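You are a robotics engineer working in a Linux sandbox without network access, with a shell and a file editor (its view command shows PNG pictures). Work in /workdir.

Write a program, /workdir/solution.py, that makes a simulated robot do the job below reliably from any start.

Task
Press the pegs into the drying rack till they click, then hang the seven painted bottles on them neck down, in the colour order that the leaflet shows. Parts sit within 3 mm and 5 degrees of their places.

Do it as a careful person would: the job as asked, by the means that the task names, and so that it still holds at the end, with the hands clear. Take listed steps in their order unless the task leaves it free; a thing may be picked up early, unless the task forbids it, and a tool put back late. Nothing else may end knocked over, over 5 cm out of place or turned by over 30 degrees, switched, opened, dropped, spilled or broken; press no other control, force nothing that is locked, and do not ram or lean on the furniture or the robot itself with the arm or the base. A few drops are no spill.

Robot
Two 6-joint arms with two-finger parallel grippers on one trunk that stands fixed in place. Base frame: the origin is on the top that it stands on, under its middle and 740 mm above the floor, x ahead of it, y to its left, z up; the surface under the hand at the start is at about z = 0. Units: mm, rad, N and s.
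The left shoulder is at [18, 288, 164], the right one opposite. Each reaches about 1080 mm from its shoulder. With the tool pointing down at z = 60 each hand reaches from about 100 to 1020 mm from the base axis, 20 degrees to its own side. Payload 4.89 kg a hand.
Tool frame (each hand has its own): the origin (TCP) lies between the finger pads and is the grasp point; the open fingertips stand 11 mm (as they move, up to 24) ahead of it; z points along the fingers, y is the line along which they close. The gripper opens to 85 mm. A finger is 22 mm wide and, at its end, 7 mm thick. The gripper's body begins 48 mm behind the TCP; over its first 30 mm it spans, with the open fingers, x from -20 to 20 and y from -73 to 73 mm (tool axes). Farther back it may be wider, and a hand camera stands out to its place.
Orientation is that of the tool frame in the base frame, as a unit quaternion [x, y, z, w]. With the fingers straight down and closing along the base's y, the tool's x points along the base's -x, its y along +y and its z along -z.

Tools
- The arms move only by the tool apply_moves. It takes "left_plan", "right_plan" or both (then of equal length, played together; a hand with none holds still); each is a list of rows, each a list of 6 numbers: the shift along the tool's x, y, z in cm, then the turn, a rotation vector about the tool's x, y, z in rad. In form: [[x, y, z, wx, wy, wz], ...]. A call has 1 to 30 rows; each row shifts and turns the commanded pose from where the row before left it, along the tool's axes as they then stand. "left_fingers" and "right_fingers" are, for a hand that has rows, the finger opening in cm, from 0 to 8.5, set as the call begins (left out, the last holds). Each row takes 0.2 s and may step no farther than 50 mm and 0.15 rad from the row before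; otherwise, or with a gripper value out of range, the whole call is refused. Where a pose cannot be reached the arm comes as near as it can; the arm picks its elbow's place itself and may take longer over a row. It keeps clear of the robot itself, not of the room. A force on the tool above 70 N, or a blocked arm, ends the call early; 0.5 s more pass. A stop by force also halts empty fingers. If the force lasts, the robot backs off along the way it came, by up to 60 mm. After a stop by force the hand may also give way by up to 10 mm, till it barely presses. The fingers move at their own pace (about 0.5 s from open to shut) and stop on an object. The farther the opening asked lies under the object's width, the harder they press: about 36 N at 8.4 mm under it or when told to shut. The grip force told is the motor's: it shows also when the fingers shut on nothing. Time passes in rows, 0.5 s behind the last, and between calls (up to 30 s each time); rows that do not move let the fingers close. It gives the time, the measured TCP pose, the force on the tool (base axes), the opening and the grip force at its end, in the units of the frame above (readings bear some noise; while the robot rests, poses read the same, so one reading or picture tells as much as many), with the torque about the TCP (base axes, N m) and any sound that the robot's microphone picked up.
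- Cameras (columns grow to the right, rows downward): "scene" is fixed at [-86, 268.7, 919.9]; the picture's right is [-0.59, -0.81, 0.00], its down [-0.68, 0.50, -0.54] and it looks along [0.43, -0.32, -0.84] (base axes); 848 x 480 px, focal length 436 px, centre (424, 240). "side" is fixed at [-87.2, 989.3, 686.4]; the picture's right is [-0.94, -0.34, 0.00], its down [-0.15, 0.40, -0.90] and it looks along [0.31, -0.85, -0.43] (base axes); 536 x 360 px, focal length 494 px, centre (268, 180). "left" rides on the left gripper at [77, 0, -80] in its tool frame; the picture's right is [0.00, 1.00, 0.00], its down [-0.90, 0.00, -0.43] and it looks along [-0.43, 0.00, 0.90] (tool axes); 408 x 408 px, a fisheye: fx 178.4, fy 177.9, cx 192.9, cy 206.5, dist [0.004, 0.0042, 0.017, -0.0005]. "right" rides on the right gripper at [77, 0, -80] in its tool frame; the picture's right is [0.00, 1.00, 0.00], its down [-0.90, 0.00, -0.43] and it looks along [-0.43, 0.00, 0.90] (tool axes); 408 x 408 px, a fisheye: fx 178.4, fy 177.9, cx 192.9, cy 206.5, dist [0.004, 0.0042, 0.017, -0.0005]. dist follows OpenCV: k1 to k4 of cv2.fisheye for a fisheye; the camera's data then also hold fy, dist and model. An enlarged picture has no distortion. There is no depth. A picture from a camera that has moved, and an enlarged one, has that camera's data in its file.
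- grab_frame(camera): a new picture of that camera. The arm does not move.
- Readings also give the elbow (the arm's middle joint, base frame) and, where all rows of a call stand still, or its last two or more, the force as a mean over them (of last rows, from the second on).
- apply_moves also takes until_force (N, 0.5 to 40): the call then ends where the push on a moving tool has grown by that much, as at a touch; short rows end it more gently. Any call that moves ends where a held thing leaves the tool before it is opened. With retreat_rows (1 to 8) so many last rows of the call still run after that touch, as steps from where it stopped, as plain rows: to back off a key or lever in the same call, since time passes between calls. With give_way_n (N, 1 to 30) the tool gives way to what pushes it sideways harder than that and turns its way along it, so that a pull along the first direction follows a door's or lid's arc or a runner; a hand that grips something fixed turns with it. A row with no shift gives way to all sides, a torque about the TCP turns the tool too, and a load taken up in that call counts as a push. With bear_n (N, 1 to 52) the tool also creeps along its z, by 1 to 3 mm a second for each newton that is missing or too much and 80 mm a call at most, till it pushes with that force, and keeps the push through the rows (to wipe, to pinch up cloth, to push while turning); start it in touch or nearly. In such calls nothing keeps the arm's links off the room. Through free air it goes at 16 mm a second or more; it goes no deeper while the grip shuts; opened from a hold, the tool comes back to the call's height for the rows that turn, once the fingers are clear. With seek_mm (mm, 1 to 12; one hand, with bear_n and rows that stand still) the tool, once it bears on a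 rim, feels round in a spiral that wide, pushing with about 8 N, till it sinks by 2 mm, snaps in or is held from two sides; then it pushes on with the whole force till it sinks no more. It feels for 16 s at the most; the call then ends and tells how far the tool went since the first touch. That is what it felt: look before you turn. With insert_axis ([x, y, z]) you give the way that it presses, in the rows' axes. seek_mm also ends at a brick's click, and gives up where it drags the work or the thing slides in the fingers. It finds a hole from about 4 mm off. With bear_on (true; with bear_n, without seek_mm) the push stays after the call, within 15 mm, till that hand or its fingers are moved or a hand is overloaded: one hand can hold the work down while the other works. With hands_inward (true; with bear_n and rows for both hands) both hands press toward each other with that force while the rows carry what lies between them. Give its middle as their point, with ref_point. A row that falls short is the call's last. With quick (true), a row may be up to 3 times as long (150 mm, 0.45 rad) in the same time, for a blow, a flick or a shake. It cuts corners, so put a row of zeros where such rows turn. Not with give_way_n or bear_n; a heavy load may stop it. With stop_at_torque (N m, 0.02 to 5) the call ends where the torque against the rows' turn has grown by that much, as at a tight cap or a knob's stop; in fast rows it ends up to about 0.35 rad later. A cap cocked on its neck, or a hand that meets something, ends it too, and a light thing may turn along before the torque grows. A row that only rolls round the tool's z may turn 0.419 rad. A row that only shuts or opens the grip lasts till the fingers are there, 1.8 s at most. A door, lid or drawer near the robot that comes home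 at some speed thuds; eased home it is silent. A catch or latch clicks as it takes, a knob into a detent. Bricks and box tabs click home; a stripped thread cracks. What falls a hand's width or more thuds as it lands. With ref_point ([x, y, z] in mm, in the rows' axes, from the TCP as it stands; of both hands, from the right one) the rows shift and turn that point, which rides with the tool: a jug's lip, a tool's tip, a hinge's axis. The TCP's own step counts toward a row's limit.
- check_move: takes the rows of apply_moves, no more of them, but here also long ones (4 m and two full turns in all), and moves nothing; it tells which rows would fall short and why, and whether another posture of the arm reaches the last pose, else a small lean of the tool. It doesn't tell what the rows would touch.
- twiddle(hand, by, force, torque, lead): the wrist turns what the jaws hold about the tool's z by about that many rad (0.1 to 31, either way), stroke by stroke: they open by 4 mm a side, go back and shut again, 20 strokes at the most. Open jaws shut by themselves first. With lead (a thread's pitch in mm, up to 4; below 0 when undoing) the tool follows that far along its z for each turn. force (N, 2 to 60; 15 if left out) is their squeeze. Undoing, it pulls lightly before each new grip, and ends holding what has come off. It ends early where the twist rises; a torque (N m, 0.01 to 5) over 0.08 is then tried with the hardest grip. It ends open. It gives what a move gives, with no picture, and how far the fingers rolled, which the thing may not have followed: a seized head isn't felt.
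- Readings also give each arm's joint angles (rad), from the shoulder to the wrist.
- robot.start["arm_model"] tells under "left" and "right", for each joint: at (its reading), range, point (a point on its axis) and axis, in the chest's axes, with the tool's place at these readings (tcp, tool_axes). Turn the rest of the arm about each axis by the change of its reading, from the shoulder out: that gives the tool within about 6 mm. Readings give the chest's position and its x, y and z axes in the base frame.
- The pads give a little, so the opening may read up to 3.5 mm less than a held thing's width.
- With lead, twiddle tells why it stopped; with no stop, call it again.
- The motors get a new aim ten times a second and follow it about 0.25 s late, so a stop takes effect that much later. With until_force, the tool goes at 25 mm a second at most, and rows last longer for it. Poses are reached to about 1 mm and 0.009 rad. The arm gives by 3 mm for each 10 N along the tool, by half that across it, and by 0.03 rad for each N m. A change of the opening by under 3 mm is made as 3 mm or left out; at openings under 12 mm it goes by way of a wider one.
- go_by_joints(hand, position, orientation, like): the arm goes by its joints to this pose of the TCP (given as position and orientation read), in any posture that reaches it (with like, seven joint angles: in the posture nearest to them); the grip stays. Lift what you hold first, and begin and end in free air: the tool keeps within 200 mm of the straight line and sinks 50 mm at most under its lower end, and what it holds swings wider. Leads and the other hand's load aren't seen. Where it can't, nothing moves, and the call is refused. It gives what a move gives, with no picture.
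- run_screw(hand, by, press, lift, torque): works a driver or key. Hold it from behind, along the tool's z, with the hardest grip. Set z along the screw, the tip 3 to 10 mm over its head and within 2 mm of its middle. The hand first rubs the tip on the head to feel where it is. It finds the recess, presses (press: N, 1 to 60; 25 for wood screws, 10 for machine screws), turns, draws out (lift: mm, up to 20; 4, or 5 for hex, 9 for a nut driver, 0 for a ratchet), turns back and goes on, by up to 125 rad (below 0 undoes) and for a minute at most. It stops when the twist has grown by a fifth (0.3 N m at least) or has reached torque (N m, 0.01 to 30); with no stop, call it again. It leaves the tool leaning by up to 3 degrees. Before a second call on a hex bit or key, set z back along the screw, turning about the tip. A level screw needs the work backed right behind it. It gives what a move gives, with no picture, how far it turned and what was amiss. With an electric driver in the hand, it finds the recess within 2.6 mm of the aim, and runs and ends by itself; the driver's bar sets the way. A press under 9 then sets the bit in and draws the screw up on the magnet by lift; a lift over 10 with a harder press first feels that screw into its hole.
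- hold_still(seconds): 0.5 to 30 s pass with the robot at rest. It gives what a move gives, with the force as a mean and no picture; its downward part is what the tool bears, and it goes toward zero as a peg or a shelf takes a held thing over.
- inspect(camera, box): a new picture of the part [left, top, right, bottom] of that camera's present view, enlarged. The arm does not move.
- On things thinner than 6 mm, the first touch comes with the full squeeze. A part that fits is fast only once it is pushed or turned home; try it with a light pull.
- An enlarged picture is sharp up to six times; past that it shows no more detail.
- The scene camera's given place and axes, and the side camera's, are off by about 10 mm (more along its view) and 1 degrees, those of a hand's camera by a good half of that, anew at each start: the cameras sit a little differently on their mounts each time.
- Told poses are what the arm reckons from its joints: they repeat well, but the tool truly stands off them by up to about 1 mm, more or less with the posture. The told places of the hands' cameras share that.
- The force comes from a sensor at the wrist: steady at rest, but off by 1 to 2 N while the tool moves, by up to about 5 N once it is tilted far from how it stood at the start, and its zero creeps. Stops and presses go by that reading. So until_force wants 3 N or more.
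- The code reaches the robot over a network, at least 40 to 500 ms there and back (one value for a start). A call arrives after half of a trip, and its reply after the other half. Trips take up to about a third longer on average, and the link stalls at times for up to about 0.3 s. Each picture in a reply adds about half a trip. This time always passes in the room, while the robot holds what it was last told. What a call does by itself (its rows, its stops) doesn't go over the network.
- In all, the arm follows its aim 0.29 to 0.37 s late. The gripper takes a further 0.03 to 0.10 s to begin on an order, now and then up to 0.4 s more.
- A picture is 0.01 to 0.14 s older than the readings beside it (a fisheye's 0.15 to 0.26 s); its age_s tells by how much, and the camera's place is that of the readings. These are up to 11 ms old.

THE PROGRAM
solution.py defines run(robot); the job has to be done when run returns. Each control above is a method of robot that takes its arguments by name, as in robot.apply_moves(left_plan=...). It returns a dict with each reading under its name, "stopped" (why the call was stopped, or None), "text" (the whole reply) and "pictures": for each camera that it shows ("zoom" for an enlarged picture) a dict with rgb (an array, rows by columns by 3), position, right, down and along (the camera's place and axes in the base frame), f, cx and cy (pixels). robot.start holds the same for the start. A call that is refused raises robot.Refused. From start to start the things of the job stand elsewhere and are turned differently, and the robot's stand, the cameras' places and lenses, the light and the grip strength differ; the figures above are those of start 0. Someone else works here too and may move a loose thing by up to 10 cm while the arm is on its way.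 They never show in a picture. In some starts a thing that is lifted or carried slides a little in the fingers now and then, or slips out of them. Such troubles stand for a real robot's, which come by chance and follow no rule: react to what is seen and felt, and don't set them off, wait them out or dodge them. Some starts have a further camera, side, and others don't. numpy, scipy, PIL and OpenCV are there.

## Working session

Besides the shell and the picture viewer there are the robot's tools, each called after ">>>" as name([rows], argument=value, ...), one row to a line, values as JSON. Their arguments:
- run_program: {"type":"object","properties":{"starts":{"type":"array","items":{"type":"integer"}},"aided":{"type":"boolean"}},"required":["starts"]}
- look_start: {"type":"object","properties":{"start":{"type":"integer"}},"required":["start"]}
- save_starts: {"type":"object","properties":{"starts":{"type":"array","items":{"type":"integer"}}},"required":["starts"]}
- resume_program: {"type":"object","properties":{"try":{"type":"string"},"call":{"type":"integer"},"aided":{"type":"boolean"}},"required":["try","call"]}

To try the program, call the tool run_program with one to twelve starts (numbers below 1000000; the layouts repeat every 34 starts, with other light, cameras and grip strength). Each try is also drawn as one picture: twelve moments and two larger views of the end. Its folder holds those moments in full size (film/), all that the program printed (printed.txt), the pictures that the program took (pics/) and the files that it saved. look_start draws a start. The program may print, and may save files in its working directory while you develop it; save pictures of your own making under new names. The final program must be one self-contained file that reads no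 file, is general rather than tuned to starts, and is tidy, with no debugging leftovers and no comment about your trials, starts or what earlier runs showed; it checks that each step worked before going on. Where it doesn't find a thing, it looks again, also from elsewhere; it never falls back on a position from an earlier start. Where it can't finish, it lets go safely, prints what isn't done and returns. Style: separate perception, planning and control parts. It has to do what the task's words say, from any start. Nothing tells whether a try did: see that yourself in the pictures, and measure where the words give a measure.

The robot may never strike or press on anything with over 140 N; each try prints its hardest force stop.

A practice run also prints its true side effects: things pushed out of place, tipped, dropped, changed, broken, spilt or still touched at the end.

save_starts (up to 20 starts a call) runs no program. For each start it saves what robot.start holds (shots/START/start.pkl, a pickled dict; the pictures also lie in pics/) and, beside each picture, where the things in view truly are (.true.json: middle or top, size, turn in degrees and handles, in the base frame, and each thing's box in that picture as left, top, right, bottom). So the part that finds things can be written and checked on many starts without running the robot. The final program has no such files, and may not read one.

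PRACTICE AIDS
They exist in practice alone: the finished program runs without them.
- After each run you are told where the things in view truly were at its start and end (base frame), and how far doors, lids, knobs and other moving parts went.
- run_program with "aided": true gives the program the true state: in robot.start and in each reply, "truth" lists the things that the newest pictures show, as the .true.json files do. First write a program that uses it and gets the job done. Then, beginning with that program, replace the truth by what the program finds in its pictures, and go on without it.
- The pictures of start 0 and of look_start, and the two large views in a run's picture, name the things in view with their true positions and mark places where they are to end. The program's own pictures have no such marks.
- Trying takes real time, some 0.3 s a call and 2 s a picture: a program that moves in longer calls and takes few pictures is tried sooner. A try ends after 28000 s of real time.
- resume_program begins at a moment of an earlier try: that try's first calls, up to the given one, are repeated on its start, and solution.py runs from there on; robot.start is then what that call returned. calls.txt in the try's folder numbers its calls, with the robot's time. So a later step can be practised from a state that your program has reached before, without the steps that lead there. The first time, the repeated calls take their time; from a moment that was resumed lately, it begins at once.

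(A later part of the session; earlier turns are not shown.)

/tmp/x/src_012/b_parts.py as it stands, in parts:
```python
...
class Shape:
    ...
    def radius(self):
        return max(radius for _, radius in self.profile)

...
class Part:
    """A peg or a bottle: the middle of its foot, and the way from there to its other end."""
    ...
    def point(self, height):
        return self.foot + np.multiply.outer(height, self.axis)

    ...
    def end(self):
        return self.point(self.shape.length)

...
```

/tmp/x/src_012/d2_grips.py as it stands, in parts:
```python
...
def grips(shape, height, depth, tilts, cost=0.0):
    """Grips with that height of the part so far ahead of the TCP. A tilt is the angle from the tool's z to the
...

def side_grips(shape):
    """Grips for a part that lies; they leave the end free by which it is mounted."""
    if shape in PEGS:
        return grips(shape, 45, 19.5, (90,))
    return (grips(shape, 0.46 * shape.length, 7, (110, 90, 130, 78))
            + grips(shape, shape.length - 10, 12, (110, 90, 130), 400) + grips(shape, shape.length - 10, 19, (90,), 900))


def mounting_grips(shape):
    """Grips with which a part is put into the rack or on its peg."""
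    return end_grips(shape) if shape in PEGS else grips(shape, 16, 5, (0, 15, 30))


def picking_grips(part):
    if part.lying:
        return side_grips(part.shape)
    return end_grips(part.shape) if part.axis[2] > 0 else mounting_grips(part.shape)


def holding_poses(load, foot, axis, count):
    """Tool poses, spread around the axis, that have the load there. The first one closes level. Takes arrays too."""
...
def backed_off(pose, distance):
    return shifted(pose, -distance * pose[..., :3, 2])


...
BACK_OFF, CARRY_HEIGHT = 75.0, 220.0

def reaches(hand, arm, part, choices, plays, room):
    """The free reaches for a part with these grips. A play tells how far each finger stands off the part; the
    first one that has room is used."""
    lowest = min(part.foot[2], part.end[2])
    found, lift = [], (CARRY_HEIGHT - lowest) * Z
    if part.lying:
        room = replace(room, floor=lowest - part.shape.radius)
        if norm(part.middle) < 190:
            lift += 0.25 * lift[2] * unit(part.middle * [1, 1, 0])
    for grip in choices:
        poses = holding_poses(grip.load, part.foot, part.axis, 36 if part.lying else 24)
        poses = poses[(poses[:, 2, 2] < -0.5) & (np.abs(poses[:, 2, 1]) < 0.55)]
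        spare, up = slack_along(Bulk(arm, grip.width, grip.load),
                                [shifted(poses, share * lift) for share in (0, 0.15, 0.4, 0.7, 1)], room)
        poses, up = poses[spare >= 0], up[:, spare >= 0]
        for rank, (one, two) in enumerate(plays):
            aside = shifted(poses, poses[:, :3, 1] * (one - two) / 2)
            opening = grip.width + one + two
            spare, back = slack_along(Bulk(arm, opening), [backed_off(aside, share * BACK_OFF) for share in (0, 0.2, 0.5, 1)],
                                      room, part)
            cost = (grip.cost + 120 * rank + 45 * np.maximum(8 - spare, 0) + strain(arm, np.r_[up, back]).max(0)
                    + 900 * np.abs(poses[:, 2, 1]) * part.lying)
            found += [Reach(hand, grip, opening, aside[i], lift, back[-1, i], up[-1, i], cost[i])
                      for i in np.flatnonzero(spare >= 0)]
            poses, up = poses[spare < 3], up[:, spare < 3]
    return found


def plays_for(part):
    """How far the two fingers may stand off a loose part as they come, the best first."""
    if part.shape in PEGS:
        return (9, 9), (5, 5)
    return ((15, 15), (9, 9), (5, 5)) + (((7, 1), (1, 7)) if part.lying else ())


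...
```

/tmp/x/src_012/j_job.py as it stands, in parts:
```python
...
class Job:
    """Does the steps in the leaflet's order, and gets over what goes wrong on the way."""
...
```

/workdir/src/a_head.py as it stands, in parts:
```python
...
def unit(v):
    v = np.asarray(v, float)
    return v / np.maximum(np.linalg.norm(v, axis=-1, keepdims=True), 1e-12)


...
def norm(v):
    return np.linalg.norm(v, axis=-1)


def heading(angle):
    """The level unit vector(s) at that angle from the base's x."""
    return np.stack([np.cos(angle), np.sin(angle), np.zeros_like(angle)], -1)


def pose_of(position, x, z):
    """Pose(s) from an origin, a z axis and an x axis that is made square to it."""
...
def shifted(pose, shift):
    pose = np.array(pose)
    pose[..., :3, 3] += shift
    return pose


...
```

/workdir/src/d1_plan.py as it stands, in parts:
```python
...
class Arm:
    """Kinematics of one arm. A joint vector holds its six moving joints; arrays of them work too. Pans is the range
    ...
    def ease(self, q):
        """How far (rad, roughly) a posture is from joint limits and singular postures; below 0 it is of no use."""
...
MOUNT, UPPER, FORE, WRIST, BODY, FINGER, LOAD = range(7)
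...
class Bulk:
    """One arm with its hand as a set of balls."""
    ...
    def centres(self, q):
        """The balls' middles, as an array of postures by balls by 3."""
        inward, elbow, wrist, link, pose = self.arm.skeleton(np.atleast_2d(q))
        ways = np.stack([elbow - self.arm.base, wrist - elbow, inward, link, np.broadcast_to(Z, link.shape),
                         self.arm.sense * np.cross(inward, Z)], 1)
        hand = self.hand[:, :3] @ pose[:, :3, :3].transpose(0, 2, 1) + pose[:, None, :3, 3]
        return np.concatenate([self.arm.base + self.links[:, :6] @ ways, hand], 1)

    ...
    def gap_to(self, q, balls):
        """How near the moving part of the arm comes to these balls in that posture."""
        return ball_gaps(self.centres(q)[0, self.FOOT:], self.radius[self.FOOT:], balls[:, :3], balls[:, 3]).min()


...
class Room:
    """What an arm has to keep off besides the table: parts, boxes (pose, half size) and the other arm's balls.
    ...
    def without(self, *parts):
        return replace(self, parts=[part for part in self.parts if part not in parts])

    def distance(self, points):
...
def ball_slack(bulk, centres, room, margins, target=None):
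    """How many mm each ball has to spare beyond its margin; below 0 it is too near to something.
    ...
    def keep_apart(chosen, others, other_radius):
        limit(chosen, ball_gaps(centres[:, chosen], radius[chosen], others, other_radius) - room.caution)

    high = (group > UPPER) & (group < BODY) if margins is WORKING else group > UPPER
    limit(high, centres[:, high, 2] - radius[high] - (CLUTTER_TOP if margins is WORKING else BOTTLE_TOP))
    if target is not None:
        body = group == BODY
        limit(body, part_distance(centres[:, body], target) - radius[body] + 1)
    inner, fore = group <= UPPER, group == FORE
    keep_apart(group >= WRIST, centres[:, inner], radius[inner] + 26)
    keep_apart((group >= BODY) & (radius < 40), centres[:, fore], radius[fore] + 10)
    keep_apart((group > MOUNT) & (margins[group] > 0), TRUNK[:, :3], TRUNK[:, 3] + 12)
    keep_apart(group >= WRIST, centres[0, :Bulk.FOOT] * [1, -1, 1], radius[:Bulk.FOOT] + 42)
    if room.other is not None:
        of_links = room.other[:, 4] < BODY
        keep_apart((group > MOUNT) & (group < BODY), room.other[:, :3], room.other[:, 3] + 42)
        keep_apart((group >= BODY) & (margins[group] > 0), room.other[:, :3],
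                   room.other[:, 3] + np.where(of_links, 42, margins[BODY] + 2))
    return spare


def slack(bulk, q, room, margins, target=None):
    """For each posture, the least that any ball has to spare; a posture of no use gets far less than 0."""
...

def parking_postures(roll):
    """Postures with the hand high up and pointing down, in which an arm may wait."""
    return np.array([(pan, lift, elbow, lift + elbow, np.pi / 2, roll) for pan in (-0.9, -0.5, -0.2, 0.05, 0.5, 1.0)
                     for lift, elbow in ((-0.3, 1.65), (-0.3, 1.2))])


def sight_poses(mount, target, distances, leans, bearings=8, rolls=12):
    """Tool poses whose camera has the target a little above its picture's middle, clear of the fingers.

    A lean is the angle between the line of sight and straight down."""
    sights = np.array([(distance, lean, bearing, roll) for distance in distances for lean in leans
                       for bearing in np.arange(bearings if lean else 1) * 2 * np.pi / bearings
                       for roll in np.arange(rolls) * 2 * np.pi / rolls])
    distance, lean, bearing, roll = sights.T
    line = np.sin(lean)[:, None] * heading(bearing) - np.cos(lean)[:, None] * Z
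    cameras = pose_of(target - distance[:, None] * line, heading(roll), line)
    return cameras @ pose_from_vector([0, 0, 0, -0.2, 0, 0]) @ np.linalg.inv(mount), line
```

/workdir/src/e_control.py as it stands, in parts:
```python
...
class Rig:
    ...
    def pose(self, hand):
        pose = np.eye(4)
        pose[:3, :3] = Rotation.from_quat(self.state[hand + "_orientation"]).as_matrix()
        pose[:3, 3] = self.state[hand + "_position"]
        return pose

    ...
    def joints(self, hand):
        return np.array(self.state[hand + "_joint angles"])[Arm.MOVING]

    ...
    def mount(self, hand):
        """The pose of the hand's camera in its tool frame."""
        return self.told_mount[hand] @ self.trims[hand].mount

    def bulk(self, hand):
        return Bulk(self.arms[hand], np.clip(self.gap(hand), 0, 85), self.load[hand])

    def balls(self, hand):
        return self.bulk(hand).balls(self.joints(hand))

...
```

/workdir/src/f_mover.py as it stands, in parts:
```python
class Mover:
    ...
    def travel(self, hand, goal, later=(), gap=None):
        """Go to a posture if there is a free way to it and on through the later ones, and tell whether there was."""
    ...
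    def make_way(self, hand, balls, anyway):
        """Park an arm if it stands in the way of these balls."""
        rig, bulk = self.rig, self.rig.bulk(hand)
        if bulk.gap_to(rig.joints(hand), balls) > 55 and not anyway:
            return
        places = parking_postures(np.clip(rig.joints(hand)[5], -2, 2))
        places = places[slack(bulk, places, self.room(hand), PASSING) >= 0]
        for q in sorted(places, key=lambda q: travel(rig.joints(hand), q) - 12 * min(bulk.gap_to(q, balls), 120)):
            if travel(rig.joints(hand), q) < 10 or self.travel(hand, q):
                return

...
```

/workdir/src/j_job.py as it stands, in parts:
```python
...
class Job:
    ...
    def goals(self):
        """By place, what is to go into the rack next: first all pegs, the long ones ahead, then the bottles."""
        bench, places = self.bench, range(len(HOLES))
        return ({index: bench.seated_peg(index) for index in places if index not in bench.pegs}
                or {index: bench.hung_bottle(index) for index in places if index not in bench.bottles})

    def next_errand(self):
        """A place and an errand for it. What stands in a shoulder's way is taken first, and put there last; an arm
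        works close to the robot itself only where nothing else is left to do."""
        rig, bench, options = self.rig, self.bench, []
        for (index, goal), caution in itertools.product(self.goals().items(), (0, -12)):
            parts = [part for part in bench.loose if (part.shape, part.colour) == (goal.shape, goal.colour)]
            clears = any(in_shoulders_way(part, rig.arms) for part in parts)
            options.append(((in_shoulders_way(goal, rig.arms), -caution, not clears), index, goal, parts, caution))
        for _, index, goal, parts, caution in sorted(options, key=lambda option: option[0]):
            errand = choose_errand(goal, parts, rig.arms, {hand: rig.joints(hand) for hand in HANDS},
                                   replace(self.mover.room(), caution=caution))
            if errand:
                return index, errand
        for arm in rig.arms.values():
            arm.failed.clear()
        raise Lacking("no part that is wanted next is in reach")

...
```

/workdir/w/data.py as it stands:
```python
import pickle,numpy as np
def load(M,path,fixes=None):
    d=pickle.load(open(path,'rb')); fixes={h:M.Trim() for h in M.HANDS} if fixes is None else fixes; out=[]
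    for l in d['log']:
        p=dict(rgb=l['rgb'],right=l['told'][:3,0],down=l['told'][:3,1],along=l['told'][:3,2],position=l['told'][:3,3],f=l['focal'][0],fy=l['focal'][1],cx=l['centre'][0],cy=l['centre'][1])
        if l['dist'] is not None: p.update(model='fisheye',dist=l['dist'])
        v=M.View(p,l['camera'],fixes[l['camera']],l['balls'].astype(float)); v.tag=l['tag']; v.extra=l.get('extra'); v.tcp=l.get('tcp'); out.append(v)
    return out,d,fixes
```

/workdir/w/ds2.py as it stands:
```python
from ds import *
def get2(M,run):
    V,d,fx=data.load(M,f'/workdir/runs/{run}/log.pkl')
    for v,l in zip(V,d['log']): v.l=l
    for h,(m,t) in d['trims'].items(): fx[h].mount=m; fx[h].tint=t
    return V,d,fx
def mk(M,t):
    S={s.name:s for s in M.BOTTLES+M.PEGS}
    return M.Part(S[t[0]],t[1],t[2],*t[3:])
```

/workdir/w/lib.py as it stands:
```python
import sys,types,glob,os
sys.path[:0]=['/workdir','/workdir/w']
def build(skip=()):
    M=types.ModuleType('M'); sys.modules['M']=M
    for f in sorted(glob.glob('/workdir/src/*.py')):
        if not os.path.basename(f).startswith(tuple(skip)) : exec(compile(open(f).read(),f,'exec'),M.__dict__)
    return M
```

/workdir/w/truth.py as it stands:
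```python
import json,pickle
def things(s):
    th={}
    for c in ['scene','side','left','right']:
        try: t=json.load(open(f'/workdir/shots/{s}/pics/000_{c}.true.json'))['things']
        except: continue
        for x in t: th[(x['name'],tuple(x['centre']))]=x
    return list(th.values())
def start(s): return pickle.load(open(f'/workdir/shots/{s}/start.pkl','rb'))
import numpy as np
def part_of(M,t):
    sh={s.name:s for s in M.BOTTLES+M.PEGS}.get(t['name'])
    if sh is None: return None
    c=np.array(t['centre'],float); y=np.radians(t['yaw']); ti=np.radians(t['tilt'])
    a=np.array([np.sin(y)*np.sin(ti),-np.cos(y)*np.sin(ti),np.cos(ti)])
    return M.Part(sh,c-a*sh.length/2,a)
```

```bash
cd /workdir/w; cat > q7.py <<'E'
from ds import *
from truth import start
import itertools
M=build(); st=start(0); arms={h:M.Arm(st['arm_model'][h],np.array(st['chest position'])) for h in M.HANDS}
R,L=M.Bulk(arms['right'],30),M.Bulk(arms['left'],85)
tests=[]
for x,y in [(194,320),(244,370),(194,250),(244,300),(316,335),(141,206),(138,310),(224,459),(300,100),(460,200),(300,0)]:
    qs=[arms['right'].joints(M.pose_of([x,y,z],M.heading(np.array(r)),-M.Z)) for z in (60,160,335) for r in (0.0,)]
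    qs=[q for q in qs if arms['right'].ease(q)>=0]
    if qs:
        b=np.concatenate([R.balls(q) for q in qs]); tests.append(((x,y),b[(b[:,4]>0)&(b[:,3]>30)]))
print([t[0] for t in tests])
P=np.array([(pan,lift,el,lift+el-pitch,np.pi/2,0) for pan in (0,0.3,0.6,0.9,1.2,1.5,1.8,-1.6,-2,-2.4,-2.8) for lift in (-0.9,-0.6,-0.3,0,0.3) for el in (0.5,0.8,1.1,1.4,1.7,2.0) for pitch in (0,-0.5,-1.0,-1.5)])
sl=M.slack(L,P,M.Room([],[]),M.PASSING); P=P[(sl>10)&(arms['left'].ease(P)>0.12)]
G=np.array([[L.gap_to(q,t[1]) for t in tests] for q in P])
sc=np.minimum(G,90).mean(1)
for i in np.argsort(-sc)[:14]: print(P[i],G[i].round(),arms['left'].pose(P[i])[:3,3].round(),arms['left'].ease(P[i]).round(2))
print('pan>0')
for i in [i for i in np.argsort(-sc) if P[i,0]>=0][:10]: print(P[i],G[i].round(),arms['left'].pose(P[i])[:3,3].round(),arms['left'].ease(P[i]).round(2))
print('down')
for i in [i for i in np.argsort(-sc) if P[i,0]>=0 and abs(P[i,1]+P[i,2]-P[i,3])<0.1][:6]: print(P[i],G[i].round(),arms['left'].pose(P[i])[:3,3].round(),arms['left'].ease(P[i]).round(2))
print('old')
for q in M.parking_postures(0.0): print(q,np.array([L.gap_to(q,t[1]) for t in tests]).round())
E
python q7.py
```

```text
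[(194, 320), (244, 370), (194, 250), (244, 300), (316, 335), (141, 206), (138, 310), (224, 459), (300, 100), (460, 200), (300, 0)]
[ 1.8  -0.3   1.1   2.3   1.57  0.  ] [109. 138. 151. 157. 202. 152.  73. 111. 305. 365. 356.] [-162.   57.  926.] 0.48
[ 1.8  -0.3   0.8   1.5   1.57  0.  ] [111. 138. 154. 164. 207. 157.  73. 111. 336. 397. 412.] [-143.  139.  868.] 0.18
[ 1.8  -0.3   1.1   0.8   1.57  0.  ] [109. 138. 151. 157. 202. 143.  73. 111. 290. 313. 334.] [-129.  202.  601.] 0.8
[ 1.8  -0.3   0.8   1.    1.57  0.  ] [111. 138. 154. 164. 207. 157.  73. 111. 336. 369. 380.] [-131.  191.  750.] 0.4
[ 1.8  -0.3   1.1   1.3   1.57  0.  ] [109. 138. 151. 157. 202. 152.  73. 111. 270. 283. 297.] [-152.  100.  679.] 0.8
[ 1.8  -0.6   1.4   0.8   1.57  0.  ] [111. 138. 154. 164. 216. 148.  73. 111. 321. 370. 389.] [-103.  313.  546.] 0.34
[ 1.8  -0.3   0.8   0.5   1.57  0.  ] [111. 138. 154. 164. 207. 157.  73. 111. 336. 397. 400.] [-107.  292.  672.] 0.48
[ 1.8  -0.6   1.4   1.3   1.57  0.  ] [111. 138. 154. 164. 216. 152.  73. 111. 306. 331. 355.] [-126.  212.  624.] 0.26
[ 1.5  -0.3   1.1   1.8   1.57  0.  ] [105. 135. 143. 154. 204. 143.  64. 115. 237. 256. 255.] [-44.  -2. 797.] 0.8
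[ 1.5  -0.3   1.1   2.3   1.57  0.  ] [105. 135. 143. 154. 204. 143.  64. 115. 275. 333. 330.] [-45.   8. 926.] 0.48
[ 1.5  -0.3   0.8   1.5   1.57  0.  ] [105. 135. 145. 158. 213. 145.  64. 115. 323. 362. 347.] [-51.  91. 868.] 0.18
[ 1.5  -0.3   0.8   0.5   1.57  0.  ] [105. 135. 145. 158. 213. 126.  64. 115. 295. 360. 348.] [-62. 249. 672.] 0.48
[ 1.5  -0.3   1.1   1.3   1.57  0.  ] [105. 135. 141. 154. 188.  92.  64. 115. 199. 202. 220.] [-48.  52. 679.] 0.8
[ 1.5  -0.3   0.8   1.    1.57  0.  ] [105. 135. 145. 158. 213. 145.  64. 115. 268. 314. 307.] [-55. 145. 750.] 0.4
pan>0
[ 1.8  -0.3   1.1   2.3   1.57  0.  ] [109. 138. 151. 157. 202. 152.  73. 111. 305. 365. 356.] [-162.   57.  926.] 0.48
[ 1.8  -0.3   0.8   1.5   1.57  0.  ] [111. 138. 154. 164. 207. 157.  73. 111. 336. 397. 412.] [-143.  139.  868.] 0.18
[ 1.8  -0.3   1.1   0.8   1.57  0.  ] [109. 138. 151. 157. 202. 143.  73. 111. 290. 313. 334.] [-129.  202.  601.] 0.8
[ 1.8  -0.3   0.8   1.    1.57  0.  ] [111. 138. 154. 164. 207. 157.  73. 111. 336. 369. 380.] [-131.  191.  750.] 0.4
[ 1.8  -0.3   1.1   1.3   1.57  0.  ] [109. 138. 151. 157. 202. 152.  73. 111. 270. 283. 297.] [-152.  100.  679.] 0.8
[ 1.8  -0.6   1.4   0.8   1.57  0.  ] [111. 138. 154. 164. 216. 148.  73. 111. 321. 370. 389.] [-103.  313.  546.] 0.34
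[ 1.8  -0.3   0.8   0.5   1.57  0.  ] [111. 138. 154. 164. 207. 157.  73. 111. 336. 397. 400.] [-107.  292.  672.] 0.48
[ 1.8  -0.6   1.4   1.3   1.57  0.  ] [111. 138. 154. 164. 216. 152.  73. 111. 306. 331. 355.] [-126.  212.  624.] 0.26
[ 1.5  -0.3   1.1   1.8   1.57  0.  ] [105. 135. 143. 154. 204. 143.  64. 115. 237. 256. 255.] [-44.  -2. 797.] 0.8
[ 1.5  -0.3   1.1   2.3   1.57  0.  ] [105. 135. 143. 154. 204. 143.  64. 115. 275. 333. 330.] [-45.   8. 926.] 0.48
down
[ 1.8  -0.3   1.1   0.8   1.57  0.  ] [109. 138. 151. 157. 202. 143.  73. 111. 290. 313. 334.] [-129.  202.  601.] 0.8
[ 1.8  -0.6   1.4   0.8   1.57  0.  ] [111. 138. 154. 164. 216. 148.  73. 111. 321. 370. 389.] [-103.  313.  546.] 0.34
[ 1.8  -0.3   0.8   0.5   1.57  0.  ] [111. 138. 154. 164. 207. 157.  73. 111. 336. 397. 400.] [-107.  292.  672.] 0.48
[ 1.5  -0.3   0.8   0.5   1.57  0.  ] [105. 135. 145. 158. 213. 126.  64. 115. 295. 360. 348.] [-62. 249. 672.] 0.48
[ 1.5  -0.6   1.4   0.8   1.57  0.  ] [105. 135. 128. 150. 203.  99.  62. 115. 280. 339. 342.] [-64. 270. 546.] 0.34
[ 1.5  -0.3   1.1   0.8   1.57  0.  ] [105. 135.  98. 141. 204.  70.  63. 115. 213. 253. 262.] [-56. 156. 601.] 0.8
old
[-0.9  -0.3   1.65  1.35  1.57  0.  ] [-77. -27. -34. -29.  33. -62. -97. -39. 124. 187. 194.]
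[-0.9  -0.3   1.2   0.9   1.57  0.  ] [-77. -27. -34. -29.  33. -62. -97. -39. 124. 187. 194.]
[-0.5  -0.3   1.65  1.35  1.57  0.  ] [-31.  11. -28.   6.   9. -18. -76.  15. 149. 159. 231.]
[-0.5  -0.3   1.2   0.9   1.57  0.  ] [-31.  11. -28.   6.  33. -18. -76.  15. 149. 136. 231.]
[-0.2  -0.3   1.65  1.35  1.57  0.  ] [  8.  50.   1.   9. -35. -17. -46.  51. 154.  43. 237.]
[-0.2  -0.3   1.2   0.9   1.57  0.  ] [  8.  50.   1.  21.  -2. -17. -46.  51. 139.  61. 235.]
[ 0.05 -0.3   1.65  1.35  1.57  0.  ] [  5.   9.  23. -15. -32.   4. -18.  79.  90.  -9. 173.]
[ 0.05 -0.3   1.2   0.9   1.57  0.  ] [  1.  78.  31.   6. -38.   4. -18.  79.  59.  44. 157.]
[ 0.5  -0.3   1.65  1.35  1.57  0.  ] [-46. -31. -52. -73. -47.  -6. -28.  54. -51. -17.  19.]
[ 0.5  -0.3   1.2   0.9   1.57  0.  ] [-30. 104. -45. -23. -37.  -5. -36.  97.  20.  72.  81.]
[ 1.   -0.3   1.65  1.35  1.57  0.  ] [-22.   5. -33. -12.  -3. -39. -55.  19.   7.  43.  47.]
[ 1.   -0.3   1.2   0.9   1.57  0.  ] [  9. 122. -46.  12.  81. -29.   5. 113.  83. 152. 135.]
```

```bash
cd /workdir; cat > w/ed.py <<'E'
def sub(p,*pairs):
    p='/workdir/'+p; s=open(p).read()
    for a,b in zip(pairs[::2],pairs[1::2]):
        assert s.count(a)==1,(p,a,s.count(a)); s=s.replace(a,b)
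    open(p,'w').write(s)
def between(p,a,b,new):
    p='/workdir/'+p; s=open(p).read(); i=s.index(a); j=s.index(b,i) if b else len(s)
    open(p,'w').write(s[:i]+new+s[j:])
E
cd w; python - <<'E'
from ed import *
between('src/d1_plan.py','def parking_postures','def sight_poses','''def parking_postures(roll):
    """Postures with the hand high up and pointing down, in which an arm may wait. The last one turns the shoulder away
    from the table."""
    ahead = [(pan, -0.3, elbow) for pan in (-0.9, -0.5, -0.2, 0.05, 0.5, 1.0) for elbow in (1.65, 1.2)]
    return np.array([(pan, lift, elbow, lift + elbow, np.pi / 2, roll) for pan, lift, elbow in ahead + [(1.5, -0.6, 1.5)]])


''')
sub('src/f_mover.py',"""        for q in sorted(places, key=lambda q: travel(rig.joints(hand), q) - 12 * min(bulk.gap_to(q, balls), 120)):
""","""        worth = np.interp([bulk.gap_to(q, balls) for q in places], (-200, 45, 120), (-10000, 0, 700))
        for q in places[np.argsort(travel(rig.joints(hand), places) - worth)]:
""")
E
(python t9.py $(seq 0 2 33) > /tmp/x/a.txt 2>&1 & python t9.py $(seq 1 2 33) > /tmp/x/b.txt 2>&1; wait) ; cat /tmp/x/[ab].txt | cut -c1-250
```

```text
0 745 280 35 [5, 5, 3] OK
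2 745 278 24 [5, 5, 2] OK
4 692 265 23 [5, 5] Setback: no part that is wanted next is in reach. | Setback: no part that is wanted next is in reach. | Setback: no part that is wanted next is in reach. | Stopping: there were too many setbacks in a row. | Not done: the mini bott
6 778 285 27 [5, 5, 3] OK
8 748 278 41 [5, 5, 3] OK
10 762 283 24 [5, 5, 3] OK
12 732 278 23 [5, 5, 3] OK
14 746 276 18 [5, 5, 3] OK
16 786 287 30 [5, 5, 3] OK
18 742 280 26 [5, 5, 3] OK
20 770 283 35 [5, 5, 3] OK
22 757 283 26 [5, 5, 3] OK
24 735 273 19 [5, 5, 3] OK
26 767 282 28 [5, 5, 3] OK
28 769 284 36 [5, 5, 3] OK
30 762 279 23 [5, 5, 3] OK
32 749 279 28 [5, 5, 3] OK
1 737 279 25 [5, 5, 3] OK
3 753 280 24 [5, 5, 3] OK
5 741 277 21 [5, 5, 3] OK
7 745 279 27 [5, 5, 3] OK
9 734 278 24 [5, 5, 3] OK
11 765 283 28 [5, 5, 3] OK
13 778 286 29 [5, 5, 3] OK
15 769 283 29 [5, 5, 3] OK
17 769 282 45 [5, 5, 3] OK
19 747 282 28 [5, 5, 3] OK
21 717 272 19 [5, 5, 3] OK
23 760 282 20 [5, 5, 3] OK
25 773 284 24 [5, 5, 3] OK
27 775 286 27 [5, 5, 3] OK
29 776 285 32 [5, 5, 3] OK
31 737 275 23 [5, 5, 3] OK
33 726 274 21 [5, 5, 3] OK
```

```bash
cd /workdir/w; python - <<'E'
from ed import *
sub('src/d2_grips.py','''    lowest = min(part.foot[2], part.end[2])
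    found, lift = [], (CARRY_HEIGHT - lowest) * Z
    if part.lying:
        room = replace(room, floor=lowest - part.shape.radius)
        if norm(part.middle) < 190:
            lift += 0.25 * lift[2] * unit(part.middle * [1, 1, 0])
''','''    found, lift = [], lift_for(part, arm, room)
    if part.lying:
        room = replace(room, floor=min(part.foot[2], part.end[2]) - part.shape.radius)
''','''def reaches(''','''def lift_for(part, arm, room):
    """The move that lifts a part to the carrying height. For one that lies close to the trunk or to the arm's own foot
    it slants away from there, where there is room."""
    lift = (CARRY_HEIGHT - min(part.foot[2], part.end[2])) * Z
    away = min(part.middle * [1, 1, 0], (part.middle - arm.base) * [1, 1, 0], key=norm)
    slanted = lift + 0.25 * lift[2] * unit(away)
    swept = part.point(np.linspace(0, part.shape.length, 6)) + np.linspace(0.2, 1, 9)[:, None, None] * slanted
    return slanted if part.lying and norm(away) < 190 and room.distance(swept).min() > part.shape.radius + 4 else lift


def reaches(''')
E
(python t9.py 4 13 > /tmp/x/a.txt 2>&1 & python t9.py 12 14 > /tmp/x/b.txt 2>&1; wait) ; cat /tmp/x/[ab].txt | cut -c1-250
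```

```text
4 692 265 26 [5, 5] Setback: no part that is wanted next is in reach. | Setback: no part that is wanted next is in reach. | Setback: no part that is wanted next is in reach. | Stopping: there were too many setbacks in a row. | Not done: the mini bott
13 778 286 33 [5, 5, 3] OK
12 732 278 25 [5, 5, 3] OK
14 746 276 20 [5, 5, 3] OK
```

```bash
cd /workdir/w; cat > h2.py <<'E'
ne=M.Job.next_errand
def next_errand(s):
    try: return ne(s)
    except M.Moved:
        p=s.bench.loose[0]; room=M.replace(s.mover.room().without(p),caution=-12); print(p,s.goals(),[a.pans for a in s.rig.arms.values()],file=sys.stderr)
        for h in M.HANDS:
          arm=s.rig.arms[h]; lift=M.lift_for(p,arm,room); print(h,lift,len(M.reaches(h,arm,p,M.picking_grips(p),M.plays_for(p),room)),file=sys.stderr)
          for grip in M.picking_grips(p):
            poses=M.holding_poses(grip.load,p.foot,p.axis,36); poses=poses[(poses[:,2,2]<-0.5)&(np.abs(poses[:,2,1])<0.55)]
            B=M.Bulk(arm,grip.width,grip.load)
            row=np.array([M.slack(B,arm.joints(M.shifted(poses,up*lift)),room,M.WORKING) for up in (0,.15,.4,.7,1)])
            back=np.array([M.slack(M.Bulk(arm,grip.width+10),arm.joints(M.backed_off(poses,k*75)),room,M.WORKING,p) for k in (0,.2,.5,1)])
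            for i in np.argsort(-row[0])[:3]:
                if row[0,i]>-3: print(' ',h,grip.height,grip.load.axis,poses[i,:3,2],row[:,i].round(),back[:,i].round(),file=sys.stderr)
        raise SystemExit
M.Job.next_errand=next_errand
E
HOOK=h2.py python t9.py 4 2>&1 | cut -c1-250
```

```text
white mini bottle {4: Part(shape=Shape(name='mini bottle', profile=((0, 17), (1, 19), (4, 20), (53, 20), (58, 19.5), (63, 18), (68, 15.6), (73, 13.2), (78, 11.8), (82, 11.5), (94, 11.5), (96, 12), (99, 12), (100, 11.2)), rims=(9, 12)), foot=array([24
left [  0.   0. 200.] 0
right [ 28.95  40.77 200.  ] 0
  right 90 [-1.  0.  0.] [ 0.03 -0.5  -0.87] [-2.  4. 18. 38. 70.] [-3.  1. 10. 25.]
  right 90 [-1.  0.  0.] [ 0.03 -0.5  -0.87] [-1.  6. 22. 41. 75.] [-1.  4. 12. 29.]
```

```bash
cd /workdir/w; cat > q8.py <<'E'
from ds import *
from truth import start
M=build(); st=start(4); arms={h:M.Arm(st['arm_model'][h],np.array(st['chest position'])) for h in M.HANDS}
print(arms['right'].limits.T)
p=M.Part(M.MINI,np.array([187.93,-307.38,20.]),M.unit([-1,-0.05,0])); room=M.Room([],[],caution=0)
for h in M.HANDS:
  arm=arms[h]
  for grip in M.side_grips(M.MINI)[:8]+M.grips(M.MINI,16,5,(50,60,70)):
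    poses=M.holding_poses(grip.load,p.foot,p.axis,36); poses=poses[(poses[:,2,2]<-0.5)&(np.abs(poses[:,2,1])<0.55)]
    B=M.Bulk(arm,grip.width,grip.load); q=arm.joints(poses); ez=arm.ease(q)
    ok=np.isfinite(q).all(1); 
    if not ok.any(): continue
    sp=M.ball_slack(B,B.centres(q[ok]),room,M.WORKING)
    print(h,grip.height,grip.load.axis,' | '.join('%.1f e%.2f %s'%(a[2,1],e,' '.join('%d'%s[B.group==g].min() for g in range(2,6))) for a,e,s in zip(poses[ok],ez[ok],sp) if e>-0.15 and s.min()>-30))
E
python q8.py
```

```text
[[-2.97 -1.66  0.03 -1.15 -2.97 -3.05]
 [ 2.97  1.95  2.86  4.76  2.97  3.05]]
left 46.0 [ 0.94  0.   -0.34] -0.3 e0.97 50 42 -25 -10 | -0.5 e1.00 18 6 -12 -9
left 46.0 [-0.94  0.   -0.34] 0.3 e0.97 50 42 -25 -10 | 0.5 e1.00 18 6 -12 -9
left 46.0 [1. 0. 0.] 0.0 e1.08 118 43 -24 -11 | -0.2 e1.20 97 72 -16 -11 | -0.3 e1.12 70 62 -5 -11 | -0.5 e1.00 36 25 2 -10
left 46.0 [-1.  0.  0.] 0.0 e1.08 118 43 -24 -11 | 0.2 e1.17 97 72 -16 -11 | 0.3 e1.12 70 62 -5 -11 | 0.5 e1.00 36 25 2 -10
left 46.0 [ 0.77  0.   -0.64] -0.5 e0.59 -17 -29 -27 -9
left 46.0 [-0.77  0.   -0.64] 0.5 e0.59 -17 -29 -27 -9
left 46.0 [0.98 0.   0.21] 0.0 e1.06 119 65 -16 -12 | -0.2 e1.02 99 91 -6 -12 | -0.3 e0.95 72 66 0 -11 | -0.5 e0.89 39 30 8 -11
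left 46.0 [-0.98  0.    0.21] 0.0 e1.06 119 65 -13 -12 | 0.2 e1.02 99 91 -6 -12 | 0.3 e0.95 72 66 0 -11 | 0.5 e0.89 39 30 8 -11 | -0.2 e0.86 131 40 -19 -11
left 16 [0.77 0.   0.64] 0.5 e0.29 101 65 2 -9 | 0.3 e0.55 105 74 8 -7 | 0.2 e0.73 102 78 18 -3 | 0.0 e0.67 94 75 23 0 | -0.2 e0.59 80 67 19 -3 | -0.3 e0.51 60 53 11 -7 | -0.5 e0.43 34 33 3 -9
left 16 [-0.77  0.    0.64] 0.0 e0.67 94 75 22 0 | 0.2 e0.59 80 67 19 -3 | 0.3 e0.51 60 53 11 -7 | 0.5 e0.43 34 33 3 -9 | -0.5 e0.29 101 65 3 -9 | -0.3 e0.55 105 74 11 -7 | -0.2 e0.73 102 78 19 -3
left 16 [0.87 0.   0.5 ] 0.5 e0.30 116 84 -18 -10 | 0.3 e0.57 120 93 -11 -7 | 0.2 e0.79 116 97 0 -4 | 0.0 e0.80 106 94 16 0 | -0.2 e0.73 90 84 23 -4 | -0.3 e0.65 66 66 16 -7 | -0.5 e0.57 37 33 7 -10
left 16 [-0.87  0.    0.5 ] 0.0 e0.80 106 94 18 0 | 0.2 e0.73 90 84 23 -4 | 0.3 e0.65 66 66 16 -7 | 0.5 e0.57 37 33 7 -10 | -0.5 e0.30 116 84 7 -10 | -0.3 e0.57 120 93 10 -7 | -0.2 e0.79 116 97 14 -4
left 16 [0.94 0.   0.34] 0.3 e0.60 130 64 -27 -7 | 0.2 e0.82 126 80 -14 -4 | 0.0 e0.95 115 99 2 0 | -0.2 e0.88 96 96 18 -4 | -0.3 e0.81 70 67 20 -7 | -0.5 e0.73 38 32 11 -9
left 16 [-0.94  0.    0.34] 0.0 e0.95 115 99 13 0 | 0.2 e0.88 96 96 18 -4 | 0.3 e0.81 70 67 20 -7 | 0.5 e0.73 38 32 11 -9 | -0.5 e0.31 126 52 -1 -9 | -0.3 e0.60 130 64 4 -7 | -0.2 e0.82 126 80 8 -4
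right 46.0 [ 0.94  0.   -0.34] 
right 46.0 [-0.94  0.   -0.34] 
right 46.0 [1. 0. 0.] -0.5 e0.03 117 -2 -21 -6
right 46.0 [-1.  0.  0.] 0.5 e0.03 117 -2 10 -6
right 46.0 [ 0.77  0.   -0.64] 
right 46.0 [-0.77  0.   -0.64] 
right 46.0 [0.98 0.   0.21] -0.5 e0.10 124 25 -17 -7
right 46.0 [-0.98  0.    0.21] 0.3 e0.03 129 0 -9 -5 | 0.5 e0.10 124 25 15 -7
right 16 [0.77 0.   0.64] 0.5 e0.15 107 47 -29 -9 | 0.3 e0.15 116 49 -27 -7 | 0.2 e0.17 120 53 -20 -3 | 0.0 e0.19 122 61 -8 0 | -0.2 e0.22 120 71 3 -3 | -0.3 e0.26 114 79 11 -7 | -0.5 e0.31 106 67 3 -9
right 16 [-0.77  0.    0.64] 0.0 e-0.07 122 61 18 0 | 0.2 e-0.02 120 71 19 -3 | 0.3 e0.18 114 79 11 -7 | 0.5 e0.31 106 67 3 -9 | -0.5 e0.15 107 47 -15 -9 | -0.3 e0.15 116 49 -1 -7 | -0.2 e0.14 120 53 6 -3
right 16 [0.87 0.   0.5 ] -0.2 e0.15 130 44 -17 -4 | -0.3 e0.19 125 60 1 -7 | -0.5 e0.25 116 77 7 -10
right 16 [-0.87  0.    0.5 ] 0.0 e-0.04 132 31 -2 0 | 0.2 e-0.03 130 44 15 -4 | 0.3 e0.19 125 60 16 -7 | 0.5 e0.25 116 77 7 -10 | -0.3 e0.07 127 17 -29 -7 | -0.2 e0.08 131 22 -18 -4
right 16 [0.94 0.   0.34] -0.3 e0.12 128 33 -14 -7 | -0.5 e0.18 121 55 8 -9
right 16 [-0.94  0.    0.34] 0.0 e-0.01 135 0 -24 0 | 0.2 e-0.03 133 13 0 -4 | 0.3 e0.12 128 33 20 -7 | 0.5 e0.18 121 55 11 -9
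```

```bash
cd /workdir/w; python - <<'E'
from ed import *
sub('src/d2_grips.py','''def side_grips(shape):
    """Grips for a part that lies; they leave the end free by which it is mounted."""
''','''def slanting_grips(shape):
    """Grips at a bottle's base that serve, at a pinch, both to pick it up where it lies and to hang it."""
    return grips(shape, 16, 8, (50,), 900)


def side_grips(shape):
    """Grips for a part that lies; most leave the end free by which it is mounted."""
''',"grips(shape, shape.length - 10, 19, (90,), 900))","grips(shape, shape.length - 10, 19, (90,), 900)\n            + slanting_grips(shape))",
"else grips(shape, 16, 5, (0, 15, 30))","else grips(shape, 16, 5, (0, 15, 30)) + slanting_grips(shape)")
E
cat > h5.py <<'E'
ne=M.Job.next_errand
def next_errand(s):
    r=ne(s)
    if r[1].part.lying: print(n,r[0],r[1].part,r[1].part.middle,r[1].pick.hand,r[1].pick.grip.height,r[1].pick.grip.load.axis,'%.0f'%r[1].pick.cost,r[1].mount.hand,r[1].mount.grip.load.axis,'%.0f'%r[1].mount.cost,file=sys.stderr)
    return r
M.Job.next_errand=next_errand
E
(HOOK=h5.py python t9.py 4 13 > /tmp/x/a.txt 2>&1 & HOOK=h5.py python t9.py 12 14 > /tmp/x/b.txt 2>&1; wait) ; cat /tmp/x/[ab].txt | cut -c1-250
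```

```text
4 692 265 25 [5, 5] Setback: no part that is wanted next is in reach. | Setback: no part that is wanted next is in reach. | Setback: no part that is wanted next is in reach. | Stopping: there were too many setbacks in a row. | Not done: the mini bott
13 5 blue mini bottle [ 274. -299.   20.] left 46.0 [-1.  0.  0.] 419 right [0. 0. 1.] 199
13 6 pink mini bottle [ 140. -206.   20.] left 90 [-0.94  0.   -0.34] 943 right [0. 0. 1.] 26
13 3 pink mini bottle [ 138. -153.   20.] left 46.0 [-1.  0.  0.] 379 right [0.26 0.   0.97] 312
13 778 286 33 [5, 5, 3] OK
12 2 black cordial bottle [ 451. -288.   24.] right 59.800000000000004 [ 0.94  0.   -0.34] 83 left [0. 0. 1.] 32
12 732 278 25 [5, 5, 3] OK
14 746 276 21 [5, 5, 3] OK
```

```bash
cd /workdir/w; cat > h2.py <<'E'
ne=M.Job.next_errand
def next_errand(s):
    try: return ne(s)
    except M.Moved:
      for p in (s.bench.loose[0],list(s.goals().values())[0]):
        room=M.replace(s.mover.room().without(p),caution=0); print(p,p.middle,file=sys.stderr)
        for h in M.HANDS:
          arm=s.rig.arms[h]; lift=M.lift_for(p,arm,room); print(h,lift,len(M.reaches(h,arm,p,M.slanting_grips(p.shape),M.plays_for(p) if p.lying else M.MOUNTING_PLAYS,room)),file=sys.stderr)
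          for grip in M.slanting_grips(p.shape):
            poses=M.holding_poses(grip.load,p.foot,p.axis,36); poses=poses[(poses[:,2,2]<-0.5)&(np.abs(poses[:,2,1])<0.55)]
            B=M.Bulk(arm,grip.width,grip.load)
            row=np.array([M.slack(B,arm.joints(M.shifted(poses,up*lift)),room,M.WORKING) for up in (0,.15,.4,.7,1)])
            back=np.array([M.slack(M.Bulk(arm,grip.width+10),arm.joints(M.backed_off(poses,k*75)),room,M.WORKING,p) for k in (0,.2,.5,1)])
            for i in np.argsort(-row[0])[:3]:
                print(' ',h,grip.height,grip.load.axis,poses[i,:3,2],row[:,i].round(),back[:,i].round(),file=sys.stderr)
      raise SystemExit
M.Job.next_errand=next_errand
E
HOOK=h2.py python t9.py 4 2>&1 | cut -c1-250
```

```text
white mini bottle [ 138. -310.   20.]
left [  0.   0. 200.] 0
  left 16 [0.77 0.   0.64] [-0.66  0.23 -0.72] [-19. -14.  -4.  -7.   4.] [-6.  5. 21. 48.]
  left 16 [0.77 0.   0.64] [-0.64 -0.03 -0.77] [-19. -14.  -4.  -7.   4.] [ 3. 15. 18. 24.]
  left 16 [0.77 0.   0.64] [-0.63 -0.17 -0.75] [-19. -14.  -4.  -7.   4.] [-1. 10.  2.  1.]
  left 16 [-0.77  0.    0.64] [-0.64 -0.03 -0.77] [-19. -14.  -4.  -7.   4.] [ 3. 15. 18. 24.]
  left 16 [-0.77  0.    0.64] [-0.63 -0.17 -0.75] [-19. -14.  -4.  -7.   4.] [-1. 10.  2.  1.]
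  left 16 [-0.77  0.    0.64] [-0.66  0.23 -0.72] [-19. -14.  -4.  -7.   4.] [-6.  5. 21. 48.]
right [ 28.95  40.77 200.  ] 0
  right 16 [0.77 0.   0.64] [-0.63 -0.17 -0.75] [ -3.   5. -34. -33.   6.] [-1. 10.  2.  1.]
  right 16 [0.77 0.   0.64] [-0.63 -0.3  -0.72] [ -5.   2. -28. -21.  16.] [ -6.   3. -12. -14.]
  right 16 [0.77 0.   0.64] [-0.64 -0.03 -0.77] [ -6.   4. -43. -45.  -6.] [-6.  7. 18. 24.]
  right 16 [-0.77  0.    0.64] [-0.65  0.1  -0.75] [ -3.  -1. -46. -54. -18.] [-1. 10. 22. 33.]
  right 16 [-0.77  0.    0.64] [-0.63 -0.3  -0.72] [ -5.   2. -28. -21.  16.] [ -6.   3. -12. -14.]
  right 16 [-0.77  0.    0.64] [-0.66  0.23 -0.72] [ -5. -11. -49. -70. -32.] [-6.  0.  4. 16.]
white mini bottle [244. -50.  97.]
left [  0.   0. 173.] 0
  left 16 [0.77 0.   0.64] [ 0.26 -0.72 -0.64] [-0.  9. 30. 68. 81.] [-1. -0.  8. 16.]
  left 16 [0.77 0.   0.64] [ 0.26  0.72 -0.64] [-0.  9. 30. 39. 39.] [-1. -0.  8. 16.]
  left 16 [0.77 0.   0.64] [ 0.75 -0.13 -0.64] [-4.  3. 12. 23. 36.] [ -4. -10. -20. -41.]
  left 16 [-0.77  0.    0.64] [ 0.26 -0.72 -0.64] [-0.  9. 30. 68. 80.] [-1. -0.  8. 16.]
  left 16 [-0.77  0.    0.64] [ 0.26  0.72 -0.64] [-0.  9. 25. 25. 21.] [-1. -0.  8. 16.]
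  left 16 [-0.77  0.    0.64] [ 0.75 -0.13 -0.64] [-4.  3. 12. 23. 36.] [ -4. -10. -20. -41.]
right [  0.   0. 173.] 0
  right 16 [0.77 0.   0.64] [ 0.77  0.   -0.64] [10. 16. 26. 36. 36.] [ 10.   4.  -8. -25.]
  right 16 [0.77 0.   0.64] [ 0.75  0.13 -0.64] [ 4. 16. 37. 48. 48.] [ 2. 10. 18. 15.]
  right 16 [0.77 0.   0.64] [ 0.75 -0.13 -0.64] [ 1.  8. 19. 33. 35.] [  1.  -7. -20. -41.]
  right 16 [-0.77  0.    0.64] [ 0.77  0.   -0.64] [10. 16. 26. 36. 36.] [ 10.   4.  -8. -25.]
  right 16 [-0.77  0.    0.64] [ 0.75  0.13 -0.64] [ 4. 16. 37. 48. 48.] [ 2. 10. 18. 15.]
  right 16 [-0.77  0.    0.64] [ 0.75 -0.13 -0.64] [ 1.  8. 19. 33. 35.] [  1.  -7. -20. -41.]
```

```bash
cd /workdir/w; python - <<'E'
from ed import *
sub('src/d1_plan.py',"""    inner, fore = group <= UPPER, group == FORE
    keep_apart(group >= WRIST, centres[:, inner], radius[inner] + 26)
""","""    inner, fore, outer = group <= UPPER, group == FORE, (group >= WRIST) & (margins[group] > 0)
    keep_apart(outer, centres[:, inner], radius[inner] + 26)
""","    keep_apart(group >= WRIST, centres[0, :Bulk.FOOT]","    keep_apart(outer, centres[0, :Bulk.FOOT]")
E
(HOOK=h5.py python t9.py 4  > /tmp/x/a.txt 2>&1 & HOOK=h5.py python t9.py 38 > /dev/null 2>&1; wait) ; cat /tmp/x/a.txt | cut -c1-250
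```

```text
4 692 265 23 [5, 5] Setback: no part that is wanted next is in reach. | Setback: no part that is wanted next is in reach. | Setback: no part that is wanted next is in reach. | Stopping: there were too many setbacks in a row. | Not done: the mini bott
```

```bash
cd /workdir/w; sed -i 's/caution=0/caution=-12/; s/M.slanting_grips(p.shape):/(M.side_grips(p.shape) if p.lying else M.slanting_grips(p.shape)):/; s/for i in np.argsort(-row\[0\])\[:3\]:/for i in [i for i in np.argsort(-np.minimum(row.min(0),back.min(0)))[:1] if row[0,i]>-9]:/' h2.py; HOOK=h2.py python t9.py 4 2>&1 | cut -c1-250
```

```text
white mini bottle [ 138. -310.   20.]
left [  0.   0. 200.] 2
  left 46.0 [ 0.94  0.   -0.34] [ 0.37 -0.45 -0.81] [-8. -0. -1.  9. 26.] [-9.  3.  9. -9.]
  left 46.0 [-0.94  0.   -0.34] [ 0.37 -0.45 -0.81] [-8. -0. -1.  9. 26.] [-9.  3.  9. -9.]
  left 46.0 [1. 0. 0.] [ 0.02 -0.34 -0.94] [-4.  5.  4. 12. 23.] [-4.  4. 13. 22.]
  left 46.0 [-1.  0.  0.] [ 0.02 -0.34 -0.94] [-4.  5.  4. 12. 23.] [-4.  4. 13. 22.]
  left 46.0 [0.98 0.   0.21] [-0.2  -0.18 -0.96] [-2.  4.  6. 12. 21.] [-3.  3. 13. 25.]
  left 46.0 [-0.98  0.    0.21] [-0.2  -0.18 -0.96] [-2.  4.  6. 12. 21.] [-3.  3. 13. 25.]
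  left 16 [0.77 0.   0.64] [-0.64 -0.03 -0.77] [ 2. 22. 26. 34. 42.] [ 3. 15. 18. 24.]
  left 16 [-0.77  0.    0.64] [-0.64 -0.03 -0.77] [ 2. 22. 26. 34. 42.] [ 3. 15. 18. 24.]
right [ 28.95  40.77 200.  ] 1
  right 46.0 [-1.  0.  0.] [ 0.03 -0.5  -0.87] [-7. 13. 30. 56. 82.] [-8.  5.  5. 11.]
  right 46.0 [0.98 0.   0.21] [-0.18 -0.5  -0.85] [-8.  5. 31. 47. 81.] [-9.  3. 10.  6.]
  right 46.0 [-0.98  0.    0.21] [-0.19 -0.34 -0.92] [-5. 12. 29. 43. 80.] [-5.  8. 22. 25.]
  right 90 [-1.  0.  0.] [ 0.03 -0.5  -0.87] [-2.  4. 18. 38. 70.] [-3.  1. 10. 25.]
  right 90 [-1.  0.  0.] [ 0.03 -0.5  -0.87] [-1.  6. 22. 42. 75.] [-1.  4. 12. 29.]
  right 16 [0.77 0.   0.64] [-0.64 -0.03 -0.77] [ 2. 15.  9. 35. 70.] [ 3. 15. 18. 24.]
  right 16 [-0.77  0.    0.64] [-0.65  0.1  -0.75] [-2. 19.  8. 18. 56.] [-1. 10. 27. 45.]
white mini bottle [244. -50.  97.]
left [  0.   0. 173.] 0
  left 16 [0.77 0.   0.64] [ 0.26  0.72 -0.64] [-0.  9. 30. 51. 51.] [-1. -0.  8. 16.]
  left 16 [-0.77  0.    0.64] [ 0.26  0.72 -0.64] [-0.  9. 30. 37. 33.] [-1. -0.  8. 16.]
right [  0.   0. 173.] 0
  right 16 [0.77 0.   0.64] [ 0.75  0.13 -0.64] [ 4. 16. 37. 60. 60.] [ 2. 10. 18. 27.]
  right 16 [-0.77  0.    0.64] [ 0.75  0.13 -0.64] [ 4. 16. 37. 60. 60.] [ 2. 10. 18. 27.]
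```

```bash
cd /workdir/w; python - <<'E'
from ed import *
sub('src/j_job.py',"(0, -12))","(0, -10, -20))")
E
HOOK=h5.py python t9.py 4 2>&1 | cut -c1-200; cat > q9.py <<'E'
from ds2 import *
import sys
M=build()
for run in ('012_start70','012_start76','012_start81'):
    V,d,fx=get2(M,run); groups=[]; 
    for i,v in enumerate(V):
        if v.tag=='tile':
            if groups and groups[-1][-1]==i-1 and len(groups[-1])<24: groups[-1].append(i)
            else: groups.append([i])
    for g in groups[:6]:
        T={(t['name'],tuple(t['centre']),t['yaw']) for i in g for t in V[i].l['truth'] or [] if 'peg' in t['name'] and t['tilt']>20}
        print(run,g[0],len(g),T)
    del V,d
E
python q9.py
```

```text
4 4 white mini bottle [ 138. -310.   20.] left 46.0 [-0.98  0.    0.21] 1315 right [0. 0. 1.] 57
4 4 white mini bottle [ 160. -300.   12.] left 46.0 [-0.98  0.    0.21] 1194 right [0.5  0.   0.87] 643
4 689 265 57 [5, 5] Trying again: the hands find no place to meet. | Trying again: the hands find no place to meet. | Trying again: the hands find no place to meet. | Trying again: the hands find no p
012_start70 0 24 set()
012_start70 98 24 {('long peg', (266.0, 443.0, 33.0), 30.0), ('long peg', (339.0, 291.0, 99.0), -77.0)}
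012_start70 122 24 {('long peg', (266.0, 443.0, 33.0), 30.0), ('long peg', (339.0, 291.0, 99.0), -77.0)}
012_start70 146 24 {('long peg', (266.0, 443.0, 33.0), 30.0), ('long peg', (339.0, 291.0, 99.0), -77.0)}
012_start70 202 24 {('long peg', (339.0, 292.0, 99.0), -77.0), ('long peg', (266.0, 443.0, 33.0), 30.0)}
012_start70 226 24 {('long peg', (339.0, 292.0, 99.0), -77.0), ('long peg', (266.0, 443.0, 33.0), 30.0)}
012_start76 0 24 set()
012_start76 60 24 {('long peg', (191.0, -124.0, 12.0), -68.0)}
012_start76 84 24 {('long peg', (191.0, -124.0, 12.0), -68.0)}
012_start76 108 24 {('long peg', (191.0, -124.0, 12.0), -68.0)}
012_start76 148 24 {('long peg', (191.0, -124.0, 12.0), -68.0)}
012_start76 172 24 {('long peg', (191.0, -124.0, 12.0), -68.0)}
012_start81 0 24 set()
012_start81 34 24 set()
012_start81 58 24 set()
012_start81 157 20 {('long peg', (255.0, 421.0, 32.0), 1.0), ('long peg', (400.0, 420.0, 5.0), -171.0)}
012_start81 191 24 {('long peg', (255.0, 421.0, 32.0), 1.0), ('long peg', (400.0, 420.0, 5.0), -171.0)}
012_start81 215 24 {('long peg', (255.0, 421.0, 32.0), 1.0), ('long peg', (400.0, 420.0, 5.0), -171.0)}
```

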